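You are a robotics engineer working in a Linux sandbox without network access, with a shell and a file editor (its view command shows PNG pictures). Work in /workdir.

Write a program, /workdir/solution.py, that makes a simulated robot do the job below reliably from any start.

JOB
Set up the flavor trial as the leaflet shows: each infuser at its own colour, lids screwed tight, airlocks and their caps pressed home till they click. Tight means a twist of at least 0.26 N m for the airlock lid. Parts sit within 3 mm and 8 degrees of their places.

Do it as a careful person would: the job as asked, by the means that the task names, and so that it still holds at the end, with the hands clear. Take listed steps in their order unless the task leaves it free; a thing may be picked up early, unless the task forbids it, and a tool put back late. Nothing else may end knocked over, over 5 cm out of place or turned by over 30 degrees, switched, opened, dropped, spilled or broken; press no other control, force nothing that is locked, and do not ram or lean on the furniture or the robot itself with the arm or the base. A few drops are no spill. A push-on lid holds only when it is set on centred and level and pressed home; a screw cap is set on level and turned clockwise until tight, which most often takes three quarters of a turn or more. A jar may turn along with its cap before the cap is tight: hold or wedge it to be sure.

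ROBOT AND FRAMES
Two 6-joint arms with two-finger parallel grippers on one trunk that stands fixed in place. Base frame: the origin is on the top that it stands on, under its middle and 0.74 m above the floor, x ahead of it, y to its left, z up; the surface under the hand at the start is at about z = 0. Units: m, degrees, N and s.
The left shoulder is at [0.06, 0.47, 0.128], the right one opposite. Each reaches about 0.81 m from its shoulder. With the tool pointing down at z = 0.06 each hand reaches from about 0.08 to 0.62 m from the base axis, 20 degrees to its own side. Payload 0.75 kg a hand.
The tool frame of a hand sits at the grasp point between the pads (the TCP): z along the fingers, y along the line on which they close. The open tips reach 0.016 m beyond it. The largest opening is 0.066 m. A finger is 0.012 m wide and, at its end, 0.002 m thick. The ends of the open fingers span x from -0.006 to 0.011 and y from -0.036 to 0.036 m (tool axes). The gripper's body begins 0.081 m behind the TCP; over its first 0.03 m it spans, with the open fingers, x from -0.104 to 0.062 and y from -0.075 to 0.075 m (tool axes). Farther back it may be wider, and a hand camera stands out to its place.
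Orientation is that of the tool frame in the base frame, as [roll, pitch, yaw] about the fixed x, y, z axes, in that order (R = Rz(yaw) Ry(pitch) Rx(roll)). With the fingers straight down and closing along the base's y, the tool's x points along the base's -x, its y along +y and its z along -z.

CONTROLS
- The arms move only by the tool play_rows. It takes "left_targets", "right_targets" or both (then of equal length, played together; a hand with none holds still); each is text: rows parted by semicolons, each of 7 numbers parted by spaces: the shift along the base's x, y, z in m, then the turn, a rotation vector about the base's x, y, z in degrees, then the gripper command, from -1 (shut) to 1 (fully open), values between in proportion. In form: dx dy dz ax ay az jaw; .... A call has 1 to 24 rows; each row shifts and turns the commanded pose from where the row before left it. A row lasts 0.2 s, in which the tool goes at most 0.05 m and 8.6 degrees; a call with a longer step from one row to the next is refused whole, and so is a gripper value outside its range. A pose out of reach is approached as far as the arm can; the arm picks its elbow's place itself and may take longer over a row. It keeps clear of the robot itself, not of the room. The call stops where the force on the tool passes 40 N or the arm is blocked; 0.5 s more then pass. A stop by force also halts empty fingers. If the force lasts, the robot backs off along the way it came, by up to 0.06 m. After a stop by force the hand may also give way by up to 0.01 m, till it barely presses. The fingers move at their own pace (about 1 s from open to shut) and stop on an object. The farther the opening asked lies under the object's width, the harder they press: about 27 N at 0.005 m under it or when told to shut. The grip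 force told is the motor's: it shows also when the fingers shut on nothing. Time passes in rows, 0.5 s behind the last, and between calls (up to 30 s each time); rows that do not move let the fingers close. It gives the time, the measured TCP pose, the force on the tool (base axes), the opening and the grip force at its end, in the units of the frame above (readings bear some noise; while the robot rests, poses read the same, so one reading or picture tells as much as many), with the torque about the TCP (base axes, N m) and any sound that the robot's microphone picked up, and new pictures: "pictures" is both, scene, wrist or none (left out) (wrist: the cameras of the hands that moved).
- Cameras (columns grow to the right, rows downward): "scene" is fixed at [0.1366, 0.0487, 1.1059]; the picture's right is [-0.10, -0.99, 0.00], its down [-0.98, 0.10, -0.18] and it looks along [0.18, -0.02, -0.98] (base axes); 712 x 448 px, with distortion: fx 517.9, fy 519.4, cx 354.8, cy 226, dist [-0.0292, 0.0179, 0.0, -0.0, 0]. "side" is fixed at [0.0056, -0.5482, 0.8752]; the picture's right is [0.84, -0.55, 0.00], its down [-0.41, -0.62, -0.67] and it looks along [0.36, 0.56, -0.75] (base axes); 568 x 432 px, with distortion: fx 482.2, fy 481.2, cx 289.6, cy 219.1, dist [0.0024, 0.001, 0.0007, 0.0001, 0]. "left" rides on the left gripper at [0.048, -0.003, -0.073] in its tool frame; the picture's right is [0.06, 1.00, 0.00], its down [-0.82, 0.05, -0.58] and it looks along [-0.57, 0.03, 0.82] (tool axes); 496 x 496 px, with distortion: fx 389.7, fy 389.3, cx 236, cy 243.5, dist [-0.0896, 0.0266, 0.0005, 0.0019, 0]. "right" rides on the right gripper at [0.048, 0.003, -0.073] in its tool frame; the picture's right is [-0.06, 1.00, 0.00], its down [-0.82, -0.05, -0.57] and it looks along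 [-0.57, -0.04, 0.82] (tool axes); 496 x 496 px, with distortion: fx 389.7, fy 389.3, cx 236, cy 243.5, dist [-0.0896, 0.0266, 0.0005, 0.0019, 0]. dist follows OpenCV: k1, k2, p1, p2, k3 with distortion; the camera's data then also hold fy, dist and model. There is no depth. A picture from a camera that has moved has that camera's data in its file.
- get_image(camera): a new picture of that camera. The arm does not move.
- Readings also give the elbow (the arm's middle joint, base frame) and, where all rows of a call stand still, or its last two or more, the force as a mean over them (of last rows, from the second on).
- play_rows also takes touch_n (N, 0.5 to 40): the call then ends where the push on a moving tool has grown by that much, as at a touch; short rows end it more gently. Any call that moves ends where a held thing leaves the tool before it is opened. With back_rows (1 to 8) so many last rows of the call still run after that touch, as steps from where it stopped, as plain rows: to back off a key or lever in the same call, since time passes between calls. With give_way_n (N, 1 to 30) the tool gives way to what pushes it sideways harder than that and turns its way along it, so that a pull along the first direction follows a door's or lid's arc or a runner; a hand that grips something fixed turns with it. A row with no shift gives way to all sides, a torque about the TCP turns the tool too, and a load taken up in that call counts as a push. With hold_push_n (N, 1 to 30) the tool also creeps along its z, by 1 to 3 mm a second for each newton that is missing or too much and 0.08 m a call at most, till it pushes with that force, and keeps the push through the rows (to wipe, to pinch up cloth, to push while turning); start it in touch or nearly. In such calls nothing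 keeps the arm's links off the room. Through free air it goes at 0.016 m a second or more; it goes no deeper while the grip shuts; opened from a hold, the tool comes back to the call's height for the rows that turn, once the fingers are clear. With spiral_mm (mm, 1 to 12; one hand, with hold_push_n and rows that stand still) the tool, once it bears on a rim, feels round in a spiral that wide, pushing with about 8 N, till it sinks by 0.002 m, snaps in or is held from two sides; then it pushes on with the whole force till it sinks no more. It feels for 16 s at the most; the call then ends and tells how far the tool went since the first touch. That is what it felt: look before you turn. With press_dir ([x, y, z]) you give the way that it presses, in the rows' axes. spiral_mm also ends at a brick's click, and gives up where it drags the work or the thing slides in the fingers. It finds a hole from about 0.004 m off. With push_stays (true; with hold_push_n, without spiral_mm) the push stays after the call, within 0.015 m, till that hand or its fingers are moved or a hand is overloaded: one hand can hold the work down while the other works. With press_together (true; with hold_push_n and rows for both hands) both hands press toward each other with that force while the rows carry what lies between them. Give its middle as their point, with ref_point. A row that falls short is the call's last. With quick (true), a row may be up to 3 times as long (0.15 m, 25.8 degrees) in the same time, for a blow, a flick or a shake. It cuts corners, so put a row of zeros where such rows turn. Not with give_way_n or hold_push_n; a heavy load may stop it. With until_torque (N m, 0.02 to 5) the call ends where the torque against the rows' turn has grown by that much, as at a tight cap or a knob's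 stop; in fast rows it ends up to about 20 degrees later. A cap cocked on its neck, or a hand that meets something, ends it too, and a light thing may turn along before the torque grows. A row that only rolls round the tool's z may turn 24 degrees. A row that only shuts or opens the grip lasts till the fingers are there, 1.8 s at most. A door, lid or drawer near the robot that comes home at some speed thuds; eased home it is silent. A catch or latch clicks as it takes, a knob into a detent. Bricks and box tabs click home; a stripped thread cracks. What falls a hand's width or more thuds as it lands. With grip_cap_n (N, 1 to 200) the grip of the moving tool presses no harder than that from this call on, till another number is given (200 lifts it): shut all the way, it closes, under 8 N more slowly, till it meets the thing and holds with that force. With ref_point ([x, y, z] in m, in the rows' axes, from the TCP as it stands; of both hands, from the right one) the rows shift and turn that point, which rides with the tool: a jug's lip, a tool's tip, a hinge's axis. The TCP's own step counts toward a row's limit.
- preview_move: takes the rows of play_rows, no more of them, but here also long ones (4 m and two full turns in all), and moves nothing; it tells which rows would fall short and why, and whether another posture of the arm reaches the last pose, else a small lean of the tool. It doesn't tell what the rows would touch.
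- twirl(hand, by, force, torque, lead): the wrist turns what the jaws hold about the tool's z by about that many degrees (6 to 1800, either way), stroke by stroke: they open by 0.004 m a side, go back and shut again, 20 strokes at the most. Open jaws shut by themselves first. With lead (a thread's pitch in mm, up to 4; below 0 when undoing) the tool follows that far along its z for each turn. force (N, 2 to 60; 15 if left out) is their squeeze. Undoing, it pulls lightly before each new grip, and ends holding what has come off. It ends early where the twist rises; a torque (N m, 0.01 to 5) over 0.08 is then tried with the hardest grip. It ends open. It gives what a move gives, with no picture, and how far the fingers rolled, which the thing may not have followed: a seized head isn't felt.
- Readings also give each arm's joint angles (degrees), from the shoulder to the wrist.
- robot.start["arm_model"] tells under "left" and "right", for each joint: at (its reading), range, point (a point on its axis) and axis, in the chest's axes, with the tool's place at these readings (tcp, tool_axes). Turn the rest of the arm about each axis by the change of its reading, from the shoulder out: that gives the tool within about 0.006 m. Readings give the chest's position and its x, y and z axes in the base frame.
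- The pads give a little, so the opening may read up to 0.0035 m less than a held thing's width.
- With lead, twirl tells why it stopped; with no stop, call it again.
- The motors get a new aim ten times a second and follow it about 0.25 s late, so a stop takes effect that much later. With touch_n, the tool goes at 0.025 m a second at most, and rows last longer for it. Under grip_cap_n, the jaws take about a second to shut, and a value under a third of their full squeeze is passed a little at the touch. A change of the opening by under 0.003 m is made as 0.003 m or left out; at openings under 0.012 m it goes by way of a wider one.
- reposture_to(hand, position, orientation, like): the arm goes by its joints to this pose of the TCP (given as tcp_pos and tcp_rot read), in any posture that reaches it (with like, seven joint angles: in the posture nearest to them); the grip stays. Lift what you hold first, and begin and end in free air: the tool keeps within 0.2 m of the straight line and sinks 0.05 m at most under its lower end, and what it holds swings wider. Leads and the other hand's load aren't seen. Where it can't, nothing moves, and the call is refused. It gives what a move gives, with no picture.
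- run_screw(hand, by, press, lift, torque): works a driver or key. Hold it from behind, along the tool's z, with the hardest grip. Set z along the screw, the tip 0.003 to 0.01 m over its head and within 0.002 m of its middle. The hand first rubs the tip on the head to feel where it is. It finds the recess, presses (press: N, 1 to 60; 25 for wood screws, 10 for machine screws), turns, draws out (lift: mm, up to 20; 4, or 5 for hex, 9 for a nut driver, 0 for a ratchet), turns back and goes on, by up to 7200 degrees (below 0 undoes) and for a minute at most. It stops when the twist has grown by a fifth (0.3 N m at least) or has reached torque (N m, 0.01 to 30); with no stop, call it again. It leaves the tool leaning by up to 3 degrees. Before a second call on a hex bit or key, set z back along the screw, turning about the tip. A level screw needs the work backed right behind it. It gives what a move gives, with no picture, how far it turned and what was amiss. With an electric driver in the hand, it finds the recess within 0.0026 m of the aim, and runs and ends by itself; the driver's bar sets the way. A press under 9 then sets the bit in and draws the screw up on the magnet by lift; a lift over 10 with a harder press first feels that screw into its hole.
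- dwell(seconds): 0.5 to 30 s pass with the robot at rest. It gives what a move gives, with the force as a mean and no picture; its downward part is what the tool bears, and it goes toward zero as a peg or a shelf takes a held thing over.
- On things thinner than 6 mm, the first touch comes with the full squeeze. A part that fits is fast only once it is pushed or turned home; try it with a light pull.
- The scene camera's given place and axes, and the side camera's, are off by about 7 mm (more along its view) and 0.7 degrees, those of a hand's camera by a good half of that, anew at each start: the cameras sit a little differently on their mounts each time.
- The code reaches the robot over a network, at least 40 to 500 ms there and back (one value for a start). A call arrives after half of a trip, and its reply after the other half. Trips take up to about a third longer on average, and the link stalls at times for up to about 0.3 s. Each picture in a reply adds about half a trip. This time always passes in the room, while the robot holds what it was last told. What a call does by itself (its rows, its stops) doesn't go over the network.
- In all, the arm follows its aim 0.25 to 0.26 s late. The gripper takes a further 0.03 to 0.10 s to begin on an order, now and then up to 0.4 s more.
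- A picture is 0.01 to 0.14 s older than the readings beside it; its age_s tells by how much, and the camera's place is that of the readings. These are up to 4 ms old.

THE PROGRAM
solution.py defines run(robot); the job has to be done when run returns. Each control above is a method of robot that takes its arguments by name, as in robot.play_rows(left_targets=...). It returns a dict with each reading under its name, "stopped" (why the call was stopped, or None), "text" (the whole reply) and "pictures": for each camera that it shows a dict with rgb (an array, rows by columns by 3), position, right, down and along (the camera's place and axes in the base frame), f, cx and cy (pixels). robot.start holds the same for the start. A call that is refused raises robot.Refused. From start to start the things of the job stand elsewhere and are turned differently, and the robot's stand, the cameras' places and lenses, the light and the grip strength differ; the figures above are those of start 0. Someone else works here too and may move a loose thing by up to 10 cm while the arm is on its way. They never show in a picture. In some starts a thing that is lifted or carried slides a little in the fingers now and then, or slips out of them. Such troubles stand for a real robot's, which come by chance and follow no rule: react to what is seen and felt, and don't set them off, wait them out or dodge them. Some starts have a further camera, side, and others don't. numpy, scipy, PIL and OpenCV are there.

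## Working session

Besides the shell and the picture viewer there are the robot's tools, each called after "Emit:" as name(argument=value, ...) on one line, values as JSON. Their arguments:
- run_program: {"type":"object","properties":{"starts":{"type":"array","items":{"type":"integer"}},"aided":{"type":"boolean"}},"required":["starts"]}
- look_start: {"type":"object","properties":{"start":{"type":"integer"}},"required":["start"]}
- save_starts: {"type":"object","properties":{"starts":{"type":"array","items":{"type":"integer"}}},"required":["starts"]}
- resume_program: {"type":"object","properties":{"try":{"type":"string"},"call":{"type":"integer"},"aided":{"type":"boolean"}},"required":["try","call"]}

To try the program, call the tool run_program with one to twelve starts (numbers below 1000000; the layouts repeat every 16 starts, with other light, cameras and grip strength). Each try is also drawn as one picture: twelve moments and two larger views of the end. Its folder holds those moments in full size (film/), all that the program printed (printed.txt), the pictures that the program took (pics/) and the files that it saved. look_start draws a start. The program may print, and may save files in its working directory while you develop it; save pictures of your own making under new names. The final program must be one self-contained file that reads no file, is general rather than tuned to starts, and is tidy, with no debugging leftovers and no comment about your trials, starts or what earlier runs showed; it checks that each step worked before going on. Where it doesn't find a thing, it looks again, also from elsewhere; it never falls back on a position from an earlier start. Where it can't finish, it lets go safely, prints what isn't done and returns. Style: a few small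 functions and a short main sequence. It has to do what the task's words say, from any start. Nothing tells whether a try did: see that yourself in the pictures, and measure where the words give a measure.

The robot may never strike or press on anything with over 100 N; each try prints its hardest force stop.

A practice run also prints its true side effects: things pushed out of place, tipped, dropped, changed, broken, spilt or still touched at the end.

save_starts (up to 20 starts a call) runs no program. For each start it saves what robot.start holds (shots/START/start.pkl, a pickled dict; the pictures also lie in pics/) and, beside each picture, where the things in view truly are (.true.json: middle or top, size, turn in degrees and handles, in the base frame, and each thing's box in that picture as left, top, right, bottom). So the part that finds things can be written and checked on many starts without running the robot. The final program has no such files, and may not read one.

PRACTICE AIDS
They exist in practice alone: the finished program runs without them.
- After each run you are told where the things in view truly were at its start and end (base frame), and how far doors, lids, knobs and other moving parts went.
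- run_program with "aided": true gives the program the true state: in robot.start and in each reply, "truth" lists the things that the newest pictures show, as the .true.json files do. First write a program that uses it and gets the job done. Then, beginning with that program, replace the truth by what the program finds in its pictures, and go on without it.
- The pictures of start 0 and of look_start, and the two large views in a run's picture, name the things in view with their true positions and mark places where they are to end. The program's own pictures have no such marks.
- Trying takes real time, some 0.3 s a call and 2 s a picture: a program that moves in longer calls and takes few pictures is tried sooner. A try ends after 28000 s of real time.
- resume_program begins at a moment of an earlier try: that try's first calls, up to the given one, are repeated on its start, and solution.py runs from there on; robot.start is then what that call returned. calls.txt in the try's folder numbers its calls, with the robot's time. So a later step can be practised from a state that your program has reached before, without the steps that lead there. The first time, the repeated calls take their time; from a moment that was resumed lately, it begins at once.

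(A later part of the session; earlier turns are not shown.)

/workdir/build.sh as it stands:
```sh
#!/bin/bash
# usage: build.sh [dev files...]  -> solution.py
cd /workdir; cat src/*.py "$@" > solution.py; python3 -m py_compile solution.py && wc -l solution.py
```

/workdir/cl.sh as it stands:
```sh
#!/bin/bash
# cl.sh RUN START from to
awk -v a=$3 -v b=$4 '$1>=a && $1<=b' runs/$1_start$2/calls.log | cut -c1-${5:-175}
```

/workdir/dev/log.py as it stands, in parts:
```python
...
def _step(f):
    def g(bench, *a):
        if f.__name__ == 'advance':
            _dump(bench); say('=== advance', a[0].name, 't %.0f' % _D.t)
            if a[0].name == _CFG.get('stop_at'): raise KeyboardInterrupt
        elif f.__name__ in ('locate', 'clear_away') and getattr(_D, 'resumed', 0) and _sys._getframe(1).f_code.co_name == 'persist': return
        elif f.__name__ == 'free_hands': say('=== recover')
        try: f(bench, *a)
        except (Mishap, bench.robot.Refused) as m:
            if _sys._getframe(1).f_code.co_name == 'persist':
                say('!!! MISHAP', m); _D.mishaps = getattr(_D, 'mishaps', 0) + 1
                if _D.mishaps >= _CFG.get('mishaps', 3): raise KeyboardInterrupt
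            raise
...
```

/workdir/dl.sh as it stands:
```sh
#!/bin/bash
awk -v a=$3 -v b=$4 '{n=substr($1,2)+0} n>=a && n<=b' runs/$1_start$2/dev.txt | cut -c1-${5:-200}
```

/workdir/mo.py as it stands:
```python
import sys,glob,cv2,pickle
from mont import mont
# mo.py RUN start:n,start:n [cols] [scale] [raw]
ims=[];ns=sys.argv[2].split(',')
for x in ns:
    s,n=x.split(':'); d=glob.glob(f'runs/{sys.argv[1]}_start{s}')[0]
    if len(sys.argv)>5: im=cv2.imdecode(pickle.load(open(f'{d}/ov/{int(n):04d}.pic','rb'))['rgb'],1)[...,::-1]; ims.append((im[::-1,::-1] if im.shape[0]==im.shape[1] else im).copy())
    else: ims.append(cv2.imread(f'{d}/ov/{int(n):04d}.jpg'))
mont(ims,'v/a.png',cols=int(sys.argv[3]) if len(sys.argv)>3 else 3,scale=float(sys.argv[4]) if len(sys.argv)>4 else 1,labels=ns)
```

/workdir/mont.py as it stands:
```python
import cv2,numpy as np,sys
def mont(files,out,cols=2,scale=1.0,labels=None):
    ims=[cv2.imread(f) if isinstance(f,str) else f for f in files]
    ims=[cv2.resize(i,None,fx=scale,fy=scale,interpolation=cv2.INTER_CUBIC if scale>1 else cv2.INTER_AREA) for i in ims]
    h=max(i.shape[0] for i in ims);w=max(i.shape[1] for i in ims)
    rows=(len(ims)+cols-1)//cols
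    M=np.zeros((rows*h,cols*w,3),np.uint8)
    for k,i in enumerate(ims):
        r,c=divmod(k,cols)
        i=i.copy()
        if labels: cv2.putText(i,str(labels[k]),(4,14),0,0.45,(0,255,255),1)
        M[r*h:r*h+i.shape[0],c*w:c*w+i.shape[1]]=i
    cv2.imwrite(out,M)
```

```bash
cd /workdir && ./cl.sh 049 112 329 352 200; python3 mo.py 049 112:329,112:340,112:350 3 0.8
```

```text
330 r line_up<lower [329.2 -34.7 128.1] F [ 9.8 14.9  1.2] w 55.5 lid[331, -30, 123]/1/-27 inf[333, -32, 83]/0/48 jar[333, -32, 56]/0/-61
331 r settle<line_up [333.1 -37.9 127.4] F [4.7 6.3 2.9] w 55.5 lid[335, -33, 123]/1/-28 inf[333, -32, 83]/0/48 jar[333, -32, 56]/0/-61
332 r settle<line_up [329.6 -34.9 129.5] F [2.6 5.  2.6] w 55.5 lid[332, -30, 125]/0/-28 inf[333, -32, 83]/0/48 jar[333, -32, 56]/0/-61
333 r settle<line_up [330.8 -35.2 129.8] F [4.1 5.4 3.8] w 55.5 lid[333, -31, 125]/0/-28 inf[333, -32, 83]/0/48 jar[333, -32, 56]/0/-61
334 r settle<line_up [330.3 -36.  130.8] F [2.9 1.9 3.1] w 55.5 lid[333, -31, 126]/1/-28 inf[333, -32, 83]/0/48 jar[333, -32, 56]/0/-61
335 r lower<feel_in [329.5 -35.7 125.6] F [2.9 1.4 2.6] w 55.5 lid[332, -31, 121]/1/-28 inf[333, -32, 83]/0/48 jar[333, -32, 56]/0/-61
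336 r lower<feel_in [329.5 -35.8 123.1] F [2.6 2.  4. ] w 55.5 lid[332, -31, 118]/1/-28 inf[333, -32, 83]/0/48 jar[333, -32, 56]/0/-61
337 r lower<feel_in [329.8 -35.9 119.7] F [4.3 4.2 6.9] w 55.5 lid[332, -31, 115]/2/-28 inf[333, -32, 83]/0/48 jar[333, -32, 56]/0/-61
338 r lower<feel_in [329.6 -36.  116.8] F [3.5 6.8 9.6] w 55.5 lid[331, -31, 112]/6/-27 inf[333, -32, 83]/0/48 jar[333, -32, 55]/0/-61
339 r lower<feel_in [329.7 -35.7 115.8] F [ 4.2  3.7 11.1] w 55.5 lid[331, -31, 111]/6/-27 inf[333, -32, 83]/0/48 jar[334, -32, 56]/0/-60
341 r feel_in<put_in [329.8 -36.9 125.7] F [ -6.9 -12.9  -3.8] w 55.5 lid[332, -32, 121]/6/-27 inf[333, -32, 83]/0/47 jar[334, -32, 56]/0/-60
343 r line_up<lower [333.9 -37.4 134.6] F [ -8.3 -12.1  -2.8] w 55.5 lid[335, -33, 129]/0/-27 inf[333, -32, 83]/0/47 jar[334, -32, 56]/0/-60
344 r settle<line_up [331.6 -36.1 128.6] F [ 0.1 -0.6  2.4] w 55.2 lid[332, -32, 123]/1/-27 inf[333, -32, 83]/0/47 jar[334, -32, 56]/0/-60
345 r lower<feel_in [331.4 -35.6 125.2] F [0.  1.2 3.3] w 55.2 lid[332, -31, 119]/1/-27 inf[333, -32, 83]/0/47 jar[334, -32, 56]/0/-60
346 r lower<feel_in [331.5 -35.1 122.2] F [1.8 1.7 4. ] w 55.2 lid[332, -30, 116]/1/-27 inf[333, -32, 83]/0/48 jar[334, -32, 56]/0/-60
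347 r lower<feel_in [331.5 -35.2 118.7] F [1.4 1.4 4.1] w 55.2 lid[332, -31, 113]/5/-26 inf[333, -32, 83]/0/48 jar[334, -32, 56]/0/-60
348 r lower<feel_in [331.2 -35.3 117. ] F [ 6.8  7.6 10.6] w 55.2 lid[331, -30, 112]/7/-25 inf[333, -31, 82]/0/48 jar[334, -32, 55]/0/-60
349 r lower<feel_in [331.1 -34.9 115.7] F [ 5.5  5.8 12.9] w 55.2 lid[332, -30, 111]/6/-25 inf[333, -31, 82]/0/48 jar[334, -32, 55]/0/-60
351 r feel_in<put_in [331.3 -37.2 122.5] F [ 0.4 -1.4 -4.4] w 55.2 lid[332, -33, 118]/6/-25 inf[333, -32, 83]/0/48 jar[334, -32, 56]/0/-60
```

View /workdir/v/a.png

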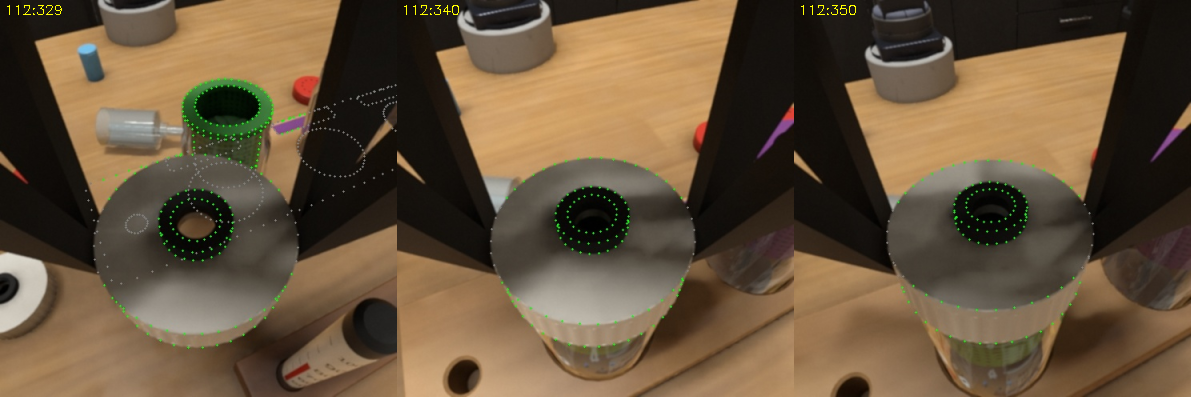

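```bash
cd /workdir && cat dev/t44.py; for r in 046 047 048 049; do timeout 200 python3 dev/t44.py $r; done; grep -H "MISHAP" runs/04[678]_start*/dev.txt | sed 's/runs.//; s/.dev.txt//; s/!!! MISHAP//' | cut -c1-110
```

```text
import re,glob,sys,collections
for kind in ('jar','infuser','lid','airlock body','airlock bell','airlock cap','thermometer'):
    out=[]
    for f in sorted(glob.glob(f'runs/{sys.argv[1]}_*/dev.txt')):
        cur=None;n=0;o=''
        for l in open(f):
            if '=== advance' in l or 'END' in l:
                if n: o+=' %d'%n
                cur=l.split('advance ')[-1].rsplit(' t ',1)[0]; n=0
            if cur==kind and '] lower ->' in l: n+=1
        out.append(o.strip())
    print(kind,' | '.join(out))
jar 1 1 3 | 5 1 1 | 1 1 1 | 1 1 1 | 1 1 1 | 1 1 2 | 1 1 1 | 1 1 1 | 1 1 2 | 1 1 2
infuser 1 1 1 | 1 1 1 | 1 1 1 | 1 1 1 | 1 1 1 | 1 1 1 | 1 1 1 | 1 1 1 | 1 1 1 | 1 1 1
lid 1 1 1 | 1 1 1 | 1 1 1 | 1 1 18 1 | 1 1 1 | 1 1 1 | 1 1 2 | 1 3 1 | 1 1 1 | 1 1 1 1
airlock body 1 1 1 | 1 1 1 | 1 13 1 | 1 1 | 1 1 3 | 1 1 1 | 3 | 1 1 1 | 1 | 1 1 1
airlock bell 1 1 | 1 1 1 |  |  | 1 1 1 | 1 1 1 |  | 1 1 1 |  | 1 1 1
airlock cap  | 1 1 1 |  |  | 2 1 1 | 1 1 1 |  | 1 |  | 1 1 1
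thermometer  | 2 |  |  | 1 | 1 |  |  |  | 2
jar 7 2 3 | 1 1 1 | 1 1 1 | 1 1 1 | 1 1 5 | 1 1 2 | 1 3 1 | 1 1 1 | 1 1 1 | 1 1 3
infuser 1 1 1 | 1 1 1 | 1 1 1 | 1 1 1 | 1 1 1 | 1 1 1 | 1 1 1 | 1 1 1 | 1 1 1 | 1 1 2
lid 1 1 1 | 1 | 1 3 1 | 1 1 1 | 1 1 1 | 1 2 1 | 1 1 1 | 1 1 1 | 1 1 1 | 1 1 1
airlock body 1 1 1 |  | 1 5 1 | 1 1 1 | 1 1 1 | 1 2 1 | 3 1 1 | 1 1 1 | 1 2 1 | 1 4 1
airlock bell 1 1 1 |  | 1 1 1 | 1 1 1 | 1 1 1 | 1 1 1 | 1 1 1 | 1 1 1 | 1 1 1 | 1 1 1
airlock cap 3 1 |  | 5 1 1 | 1 1 1 | 1 1 1 | 1 1 1 | 1 1 4 | 3 1 1 | 1 1 1 | 1 2 1
thermometer  |  | 1 | 1 | 1 | 1 | 1 | 1 | 1 | 1
jar 1 1 1 | 1 1 5 | 2 1 1 | 1 1 3 | 1 1 1 | 1 1 1 | 1 1 2 | 1 1 1 | 1 1 1 | 2 2 1
infuser 1 1 1 | 1 1 1 | 1 1 1 | 1 1 1 | 1 1 1 | 1 1 1 | 1 1 1 | 1 1 1 | 1 1 1 | 1 1 2
lid 1 1 2 | 1 1 1 | 1 1 1 | 1 1 1 | 1 1 1 | 1 1 1 | 1 1 18 1 | 1 1 1 | 1 1 1 | 1 1 1
airlock body 1 1 1 | 1 1 1 | 1 1 1 | 1 1 1 | 1 1 1 | 1 1 1 | 1 1 1 | 1 1 1 | 1 1 1 | 1 1 1
airlock bell 1 1 1 | 1 1 1 | 1 1 1 | 1 1 1 | 1 1 1 | 1 1 1 | 1 1 1 | 1 1 1 | 1 1 1 | 1 1 1
airlock cap 1 1 4 | 2 1 1 | 2 1 1 | 1 1 1 | 1 1 1 | 1 1 1 | 3 1 3 | 1 1 1 | 1 1 1 | 1 1 1
thermometer 1 | 1 | 1 | 1 | 1 | 1 | 1 | 1 | 1 | 5
jar 5 2 1 | 1 1 1 | 1 2 1 | 2 1 3 | 5 1 6 | 1 1 1 | 5 1 1 | 1 1 5 | 1 1 1 | 1 1 5
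infuser 1 1 1 | 1 1 1 | 1 1 2 | 1 1 | 1 1 1 | 1 1 1 | 1 1 1 | 1 1 1 | 1 1 1 | 1 1 1
lid 2 1 1 3 | 1 1 3 | 1 1 1 |  | 1 1 1 | 2 1 1 | 1 1 1 | 1 1 | 1 1 2 | 2 2 1
airlock body 1 1 2 | 1 1 1 | 1 1 1 |  | 2 1 1 | 2 1 5 | 1 1 1 |  | 1 18 1 | 1 1
airlock bell 1 18 18 18 1 1 | 1 1 18 18 18 18 18 18 18 18 | 1 1 1 |  | 1 1 1 | 1 1 1 | 1 1 1 |  | 1 1 1 | 
airlock cap 1 1 1 |  | 1 1 18 1 |  | 1 1 18 18 18 18 18 | 2 1 1 | 2 2 1 1 1 |  | 2 2 2 | 
thermometer 1 |  |  |  |  |  |  |  | 1 | 
046_start65:[678]  the right hand has met something
046_start65:[803]  the airlock body is not seen in its place
046_start65:[808]  the right hand has met something
046_start65:[835]  the airlock body is not seen in its place
046_start65:[862]  the airlock body is not seen in its place
046_start65:[888]  the airlock body is not seen in its place
046_start65:[915]  the airlock body is not seen in its place
046_start65:[943]  the airlock body is not seen in its place
046_start65:[970]  the airlock body is not seen in its place
046_start67:[218]  the jar's place is out of reach
046_start69:[660]  the lid does not go in
046_start69:[683]  the lid is not where it was
046_start69:[725]  the infuser is not seen in its place
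046_start69:[756]  the infuser is not seen in its place
046_start69:[787]  the infuser is not seen in its place
046_start69:[818]  the infuser is not seen in its place
046_start69:[837]  the lid is not where it was
046_start69:[968]  the airlock body has moved
046_start69:[1073]  the airlock body has moved
046_start69:[1108]  the airlock body has moved
046_start71:[566]  the airlock body is not where it was
046_start71:[579]  the airlock body is not where it was
046_start71:[798]  the right hand has met something
046_start71:[811]  it found no way there; nothing moved
046_start75:[241]  the infuser is not where it was
046_start75:[659]  the airlock body did not click
046_start75:[686]  the airlock body did not click
046_start75:[710]  the airlock body did not click
046_start75:[735]  the airlock body did not click
046_start75:[759]  the airlock body did not click
046_start75:[785]  the airlock body did not click
046_start75:[810]  the airlock body did not click
046_start75:[834]  the airlock body did not click
046_start77:[76]  the jar is not where it was
046_start78:[618]  the airlock body is not where it was
046_start78:[632]  the airlock body is not where it was
046_start78:[646]  the airlock body is not where it was
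046_start78:[660]  the airlock body is not where it was
046_start78:[674]  the airlock body is not where it was
046_start78:[688]  the airlock body is not where it was
046_start78:[702]  the airlock body is not where it was
046_start78:[716]  the airlock body is not where it was
046_start79:[313]  the lid did not stay in its place
046_start79:[649]  the airlock body has moved
046_start79:[724]  the airlock body has moved
047_start81:[752]  the right hand has met something
047_start81:[783]  the airlock body is not where it was
047_start81:[802]  the airlock body is not where it was
047_start81:[820]  the airlock body is not where it was
047_start81:[841]  the airlock body is not where it was
047_start81:[864]  the airlock body is not where it was
047_start81:[886]  the right hand has met something
047_start81:[1133]  the airlock cap is not where it was
047_start81:[1146]  the airlock cap is not where it was
047_start81:[1162]  the airlock cap is not where it was
047_start82:[211]  the infuser is not where it was
047_start82:[356]  the lid did not stay in its place
047_start82:[381]  the infuser is not seen in its place
047_start82:[409]  the infuser is not seen in its place
047_start82:[434]  the infuser is not seen in its place
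047_start82:[460]  the infuser is not seen in its place
047_start82:[485]  the infuser is not seen in its place
047_start82:[510]  the infuser is not seen in its place
047_start82:[540]  the infuser is not seen in its place
047_start84:[107]  the jar is not where it was
047_start85:[260]  the lid is not where it was
047_start92:[549]  a part slipped out of the right hand
047_start92:[700]  the airlock bell is not where it was
047_start94:[81]  the jar is not where it was
048_start104:[175]  the infuser is not where it was
048_start104:[606]  a part slipped out of the left hand
048_start104:[619]  the airlock body is not where it was
048_start106:[155]  the jar is not where it was
048_start96:[671]  the lid does not go in
048_start96:[825]  the hand has met something
048_start96:[889]  the hand has met something
048_start97:[645]  the hand has met something
048_start98:[624]  the airlock body is not where it was
048_start99:[117]  the jar is not where it was
```

```bash
cd /workdir && ./dl.sh 048 96 400 700 150 | grep -v "fit refine\|fit accept" | awk 'NR<22 || (NR>50 && NR<60)'; ./cl.sh 048 96 400 671 150 | grep "lower<" | awk 'NR%6==0' | head -20
```

```text
[403]   fit check_seat lid 0.72/1.00 moved [-2.7  0.4  4.1] tilt 0.8 | err [-0.5  3.6  1.1] tilt 0
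[403]   fit check_seat lid 0.72/1.00 moved [-2.7  0.4  3.1] tilt 0.5 | err [-0.5  3.6  1.1] tilt 0
[409] reach_in -> [-0.5  0.7 -1.3] F [ 1.4 -1.2  2.9] Mz -0.06 w 63.6 g 0
[411] twist -> 0.16 lean 0.0 q6 -95 off [ 0.3 -0.1] z 115.7 F [0.1 0.5 7.3] Mz 0.16 w 55.0 g 17 | lid [331, 62, 109]/1 rel 317 jar -43 holder [329, 39
[412] twist -> 0.15 lean 0.0 q6 -34 off [ 0.  -0.7] z 114.5 F [-0.6  0.   6.6] Mz 0.15 w 54.9 g 17 | lid [331, 62, 108]/1 rel 256 jar -43 holder [329,
[413] twist -> 0.15 lean 0.0 q6 27 off [-0.1 -0.7] z 113.8 F [ 1.6 -1.5  8.3] Mz 0.15 w 54.8 g 18 | lid [332, 62, 107]/1 rel 195 jar -44 holder [329, 
[414] twist -> 0.17 lean 0.0 q6 88 off [-0.5 -1. ] z 112.7 F [0.  0.8 7.9] Mz 0.17 w 54.8 g 17 | lid [332, 62, 106]/0 rel 134 jar -44 holder [329, 39]
[415] twist -> 0.15 lean 0.0 q6 149 off [-0.5 -0.3] z 112.0 F [ 0.2 -0.2  8.5] Mz 0.15 w 54.8 g 17 | lid [332, 62, 106]/0 rel 73 jar -44 holder [329, 
[419]   fit come_off_lid lid 0.59/0.95 moved [0.3 0.2 1.4] tilt 0.7 | err [-1.3  3.2  1. ] tilt 0
[424]   fit check_seat lid 0.74/1.00 moved [-2.7 -0.1  1.5] tilt 0.7 | err [-0.4  3.1  1.5] tilt 0
[424]   fit check_seat lid 0.73/1.00 moved [-2.7 -0.1  0.5] tilt 0.3 | err [-0.5  3.1  1.5] tilt 0
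[430] reach_in -> [ 0.5  0.7 -1.6] F [ 2.4 -1.5  2.8] Mz -0.06 w 65.8 g 0
[432] twist -> 0.17 lean 0.0 q6 -95 off [-0.4 -0.1] z 114.6 F [ 3.2 -4.3  8.4] Mz 0.17 w 55.3 g 18 | lid [332, 62, 105]/0 rel 13 jar -45 holder [329, 
[433] twist -> 0.15 lean 0.0 q6 -33 off [-0.5  0. ] z 113.8 F [-0.1  2.1  5.5] Mz 0.15 w 55.3 g 17 | lid [332, 62, 105]/1 rel 312 jar -45 holder [329,
[434] twist -> 0.15 lean 0.0 q6 28 off [-0.2  0.5] z 112.8 F [-1.   3.2  6.4] Mz 0.15 w 55.2 g 17 | lid [332, 62, 104]/0 rel 251 jar -46 holder [328, 
[435] twist -> 0.23 lean 0.0 q6 88 off [ 0.2 -0.4] z 112.0 F [ 1.4 -0.8  7.9] Mz 0.23 w 55.1 g 17 | lid [332, 61, 103]/0 rel 193 jar -48 holder [328, 
[436] twist -> 0.25 lean 0.0 q6 149 off [ 0.6 -0.4] z 110.9 F [ 3.7 -4.8  9.7] Mz 0.25 w 55.1 g 16 | lid [332, 61, 103]/0 rel 193 jar -110 holder [328
[440]   fit come_off_lid lid 0.59/0.95 moved [-0.2 -0.5  1.4] tilt 0.9 | err [-1.1  2.9  1.3] tilt 0
[445]   fit check_seat lid 0.75/1.00 moved [-2.8 -0.1 -0.6] tilt 0.8 | err [-0.6  3.1  2.4] tilt 0
[445]   fit check_seat lid 0.76/1.00 moved [-2.9 -0.1 -1.7] tilt 0.4 | err [-0.7  3.1  2.3] tilt 0
[448] reach_in -> [ 1.8  1.8 -0.9] F [ 0.6 -1.4  3.4] Mz 0.00 w 66.0 g 0
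[524]   fit see_held lid 0.64/0.76 moved [-0.1  0.2 -0.2] tilt 3.5
[526]   fit see_held lid 0.58/0.74 moved [-0.   0.2 -0.2] tilt 5.3
[534] lower -> None s(1.0,-0.9,4.9) s(0.1,-1.3,2.9) s(-0.7,-0.7,3.1) s(0.5,-0.0,2.4) 108(-0.1,0.4,0.3|2) 104(-0.3,0.0,1.2|4) 101(-0.4,0.5,4.5|7)
[535]   fit see_held lid 0.55/0.74 moved [-0.1  0.   0. ] tilt 1.1
[537]   fit see_held lid 0.56/0.73 moved [ 0.1 -0.1  0.1] tilt 4.0
[544] lower -> None s(1.4,-1.6,3.9) s(-0.1,1.1,5.8) s(0.7,-0.5,2.6) s(1.0,0.6,2.0) 108(0.7,0.8,2.6|4) 104(0.2,1.3,6.2|6)
[545]   fit see_held lid 0.44/0.73 moved [ 0.5  0.8 -1.1] tilt 2.0
[547]   fit see_held lid 0.48/0.73 moved [0.  0.2 0. ] tilt 1.2
[555] lower -> None s(1.2,-0.8,3.3) s(0.3,0.6,3.5) s(0.4,0.5,3.1) s(0.6,0.2,1.6) 108(0.1,-0.4,1.8|4) 104(0.1,0.1,5.5|6) 101(0.2,0.2,9.0|8)
497 r lower<feel_in [337.4 152.2 124.3] F [4.  6.4 3.3] w 55.5 inf[332, 157, 83]/0/11 jar[333, 157, 56]/0/-170
511 r lower<feel_in [338.9 151.6 123.9] F [2.1 2.8 5.9] w 55.7 inf[332, 156, 82]/0/12 jar[333, 157, 56]/0/-170
533 r lower<feel_in [338.8 148.1 126.8] F [0.9 2.4 3.8] w 55.7 inf[332, 157, 82]/0/10 jar[333, 157, 56]/0/-170
555 r lower<feel_in [338.2 149.3 132.1] F [2.1 1.2 8.2] w 55.7 inf[332, 157, 83]/0/10 jar[333, 157, 56]/0/-170
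582 r lower<feel_in [336.4 145.7 130.2] F [1.7 1.1 3.1] w 55.7 inf[332, 157, 83]/0/10 jar[333, 157, 56]/0/-170
602 r lower<feel_in [337.8 149.2 130.6] F [-0.2 -1.   3.8] w 55.7 inf[332, 157, 83]/0/10 jar[333, 157, 56]/0/-170
624 r lower<feel_in [338.  151.  130.5] F [2.2 0.8 4.1] w 55.7 inf[332, 157, 83]/0/10 jar[333, 157, 56]/0/-170
646 r lower<feel_in [342.4 148.7 132.9] F [0.8 0.3 6.9] w 55.7 inf[332, 157, 83]/0/10 jar[333, 157, 56]/0/-170
668 r lower<feel_in [337.6 145.7 131.5] F [ 0.4 -1.5  8.2] w 55.7 inf[332, 157, 83]/0/10 jar[333, 157, 56]/0/-170
```

```bash
cd /workdir && ./dl.sh 048 96 470 526 230 | grep -v "fit refine\|fit accept"; ./dl.sh 048 96 668 740 200 | grep -v "fit refine\|fit accept" | head -30; python3 mo.py 048 96:486,96:499,96:513,96:535,96:556,96:669 3 0.8
```

```text
[473]   fit examine lid 0.62/1.00 moved [ 0.8  0.3 -0.3] tilt 0.2
[473]   fit examine lid 0.40/1.00 moved [-0.   0.  -4.9] tilt 179.6
[474] reach_in -> [-3.   1.6 -1.6] F [-12.6  -6.2   2.2] Mz 0.06 w 65.6 g 0
[475] pick_up -> lid right slot 0 tilt 36 head 70 open 66 cost 5.3 turn True at [ 575.7 -138.    14.1] F [-10.3  -5.1   0.3] Mz 0.06 w 55.5 g 17 grasp off [6.7 0.  9.6]
[478]   fit see_held lid 0.69/0.85 moved [-0.1 -0.5 -0.1] tilt 0.9
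[478]   fit see_place holder 0.20/0.01 moved [-0.7 -1.5 -0.3] tilt 0.0 | err [ 0.5  1.6 -0.3] tilt 0
[478]   fit see_place infuser 0.58/0.50 moved [-1.9 -1.5  0.2] tilt 1.2 | err [-0.4  3.1  0.2] tilt 0
[487] lower -> None s(-2.1,-0.9,-5.1) s(0.8,1.5,-2.7) s(0.7,0.8,3.4) s(0.7,-1.1,-4.3) 108(0.6,-0.6,-1.4|2) 104(0.5,0.1,1.6|4) 101(0.2,-0.3,3.2|-0) 97(0.2,0.6,5.9|4)
[488]   fit see_held lid 0.68/0.85 moved [-0.   0.3 -0.1] tilt 4.3
[490]   fit see_held lid 0.68/0.85 moved [-0.   0.2 -0. ] tilt 4.6
[499] lower -> None s(3.2,-2.8,3.6) s(-1.4,0.9,5.0) s(0.7,0.1,4.2) s(0.7,1.2,0.3) 108(0.3,1.2,-1.6|5) 104(0.5,1.5,-0.1|3) 101(0.7,2.0,0.7|6) 97(0.6,2.8,4.0|8)
[500]   fit see_held lid 0.56/0.83 moved [-0.1  0.1  0.2] tilt 8.8
[502]   fit see_held lid 0.65/0.83 moved [-0.1  0.1  0.2] tilt 10.0
[511] lower -> None s(3.2,-0.8,4.4) s(-1.3,0.1,2.3) s(1.2,-0.3,3.2) s(-0.3,0.4,3.9) 108(-0.5,0.2,3.3|2) 104(-0.6,0.2,2.3|4) 101(-0.2,1.2,5.4|5) 97(-0.4,1.7,6.9|6)
[512]   fit see_held lid 0.65/0.83 moved [-0.1  0.2  0.1] tilt 5.1
[514]   fit see_held lid 0.61/0.77 moved [-0.1  0.2  0.6] tilt 9.5
[523] lower -> None s(2.3,-2.5,0.7) s(-0.5,0.6,5.6) s(0.8,-0.2,4.5) s(-0.4,0.8,2.8) 108(-0.3,1.0,1.7|3) 104(-1.1,0.3,1.5|3) 101(-0.7,1.0,5.2|6) 97(-0.3,1.5,8.4|7)
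[524]   fit see_held lid 0.29/0.75 moved [-0.3 -1.2  1.1] tilt 0.5
[524]   fit see_held lid 0.64/0.76 moved [-0.1  0.2 -0.2] tilt 3.5
[526]   fit see_held lid 0.58/0.74 moved [-0.   0.2 -0.2] tilt 5.3
[668] lower -> None s(2.9,-2.0,3.2) s(-2.2,1.1,3.3) s(0.8,-0.1,3.7) s(-0.2,0.4,2.2) 108(-1.2,0.2,1.7|3) 104(-1.2,0.5,5.2|7) 101(-1.4,0.7,8.7|8)
[669]   fit see_held lid 0.46/0.73 moved [0.3 0.4 0.1] tilt 1.1
[671]   fit see_held lid 0.52/0.73 moved [-0.3 -1.3 -0.3] tilt 2.1
[671] !!! MISHAP the lid does not go in
[671] === recover
[671] set_down lid
[675]   fit see_held lid 0.62/0.73 moved [ 0.1 -0.1  0.1] tilt 89.3
[686]   fit check_holder holder 0.59/0.43 moved [-1.8  0.4 -0.6] tilt 0.0 | err [-0.6  3.5 -0.6] tilt 0
[686]   fit check_holder holder 0.59/0.43 moved [-1.8  0.3 -0.4] tilt 0.0 | err [-0.7  3.4 -0.4] tilt 0
[686] spot -> holder 0.40 [326.  42.]
[686]   fit check_holder holder 0.42/1.00 moved [ 2.4 -0.4 -0.8] tilt 0.0 | err [-0.6  2.6 -0.8] tilt 0
[686] === advance lid t 1197
[686] pick_up lid left slot 0 tilt -42 head 139 open 66 cost 1.9 turn True at [120.   80.   28.2]
[691]   fit examine lid 0.66/1.00 moved [-7.  -3.3  2.1] tilt 90.8
[695]   fit examine lid 0.67/1.00 moved [ 0.6  0.2 -1.2] tilt 90.5
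[695]   fit examine lid 0.43/1.00 moved [-4.   2.3  0. ] tilt 89.1
[696] reach_in -> [ 0.4 -1.5  1.2] F [  5.2 -12.   -3.8] Mz -0.03 w 66.0 g 0
[697] pick_up -> lid left slot 0 tilt -42 head 139 open 66 cost 1.2 turn True at [113.6  76.8  29.1] F [ 4.3 -8.7  0.1] Mz 0.01 w 55.7 g 17 grasp off [2.7 0.  6.9]
[701]   fit see_held lid 0.77/0.89 moved [-0.   0.1 -0.8] tilt 0.3
[701]   fit see_place holder 0.61/0.07 moved [-0.5  0.1 -0.8] tilt 0.0 | err [ 0.7  3.2 -0.8] tilt 0
[701]   fit see_place infuser 0.75/1.00 moved [-1.   0.5  0.6] tilt 0.6 | err [-0.3  4.  -0.2] tilt 0
[709] lower -> None s(-0.4,0.6,-0.2) s(0.7,-0.5,0.4) s(0.5,0.2,-0.8) 108(0.4,0.3,0.9|3) 104(-0.1,-0.1,1.0|4) 101(0.4,-0.3,0.0|4) 97(0.5,-0.2,1.1|7)
[710]   fit see_held lid 0.77/0.89 moved [-0.   0.1 -0.1] tilt 0.7
[714]   fit come_off_lid lid 0.77/0.92 moved [ 0.  -0.2  1.1] tilt 0.5
[716]   fit check_seat lid 0.75/1.00 moved [ 0.5 -0.8  3.3] tilt 0.1
[716]   fit check_seat lid 0.75/1.00 moved [ 0.6 -0.9  2.4] tilt 0.2
[716] === advance lid t 1256
[716] screw_down lid slot 0
[719]   fit check_seat lid 0.75/1.00 moved [-2.   0.5  4.4] tilt 0.7
[719]   fit check_seat lid 0.75/1.00 moved [-2.   0.5  3.4] tilt 0.5[ WARN:0@0.007] global loadsave.cpp:275 findDecoder imread_('runs/048_start96/ov/0486.jpg'): can't open/read file: check file path/integrity
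[ WARN:0@0.007] global loadsave.cpp:275 findDecoder imread_('runs/048_start96/ov/0499.jpg'): can't open/read file: check file path/integrity
[ WARN:0@0.007] global loadsave.cpp:275 findDecoder imread_('runs/048_start96/ov/0513.jpg'): can't open/read file: check file path/integrity
Traceback (most recent call last):
  File "/workdir/mo.py", line 9, in <module>
    mont(ims,'v/a.png',cols=int(sys.argv[3]) if len(sys.argv)>3 else 3,scale=float(sys.argv[4]) if len(sys.argv)>4 else 1,labels=ns)
    ~~~~^^^^^^^^^^^^^^^^^^^^^^^^^^^^^^^^^^^^^^^^^^^^^^^^^^^^^^^^^^^^^^^^^^^^^^^^^^^^^^^^^^^^^^^^^^^^^^^^^^^^^^^^^^^^^^^^^^^^^^^^^^^^
  File "/workdir/mont.py", line 4, in mont
    ims=[cv2.resize(i,None,fx=scale,fy=scale,interpolation=cv2.INTER_CUBIC if scale>1 else cv2.INTER_AREA) for i in ims]
         ~~~~~~~~~~^^^^^^^^^^^^^^^^^^^^^^^^^^^^^^^^^^^^^^^^^^^^^^^^^^^^^^^^^^^^^^^^^^^^^^^^^^^^^^^^^^^^^^^
cv2.error: OpenCV(4.12.0) /io/opencv/modules/imgproc/src/resize.cpp:4208: error: (-215:Assertion failed) !ssize.empty() in function 'resize'
```

```bash
cd /workdir && grep -H "STOPPED" runs/04[789]_start*/dev.txt | sed 's/runs.//; s/.dev.txt//' | cut -c1-170; grep -n "MISHAP\|DROPPED" runs/049_start118/dev.txt | cut -c1-100 | head -14
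```

```text
047_start92:[549]    STOPPED stopped in row 5 (right hand): the held thing left the tool; the commanded pose is now the measured one
048_start104:[606]    STOPPED stopped in row 10 (left hand): the held thing left the tool; the commanded pose is now the measured one
049_start118:[1030]    STOPPED stopped in row 1 (left hand): the force on the tool passed its limit at 40 N (the readings are from after the stop); the commanded pose is 
049_start120:[1236]    STOPPED stopped in row 4 (right hand): the force on the tool passed its limit at 40 N (the readings are from after the stop); the commanded pose is
049_start120:[1251]    STOPPED stopped in row 4 (right hand): the force on the tool passed its limit at 46 N (the readings are from after the stop); the commanded pose is
049_start126:[121]    STOPPED stopped in row 5 (left hand): the held thing left the tool; the commanded pose is now the measured one
264:[516] DROPPED lid [ 380.1 -154.1  124.4]
265:[516] !!! MISHAP dropped on purpose
501:[957] DROPPED airlock bell [356.5  51.  247.1]
502:[957] !!! MISHAP dropped on purpose
521:[979] !!! MISHAP the hand has met something
532:[997] !!! MISHAP the hand has met something
544:[1014] !!! MISHAP the hand has met something
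556:[1030] !!! MISHAP the hand has met something
636:[1162] DROPPED airlock cap [284.3 -29.3 213.8]
637:[1162] !!! MISHAP dropped on purpose
653:[1181] !!! MISHAP the airlock cap does not lie as it seemed
724:[1383] !!! MISHAP the airlock cap does not go in
797:[1595] !!! MISHAP the airlock cap does not go in
870:[1796] !!! MISHAP the airlock cap does not go in
```

```bash
cd /workdir && echo '{"mishaps":12}' > dev/cfg.json && ./build.sh dev/log.py
```

```text
1597 solution.py
```

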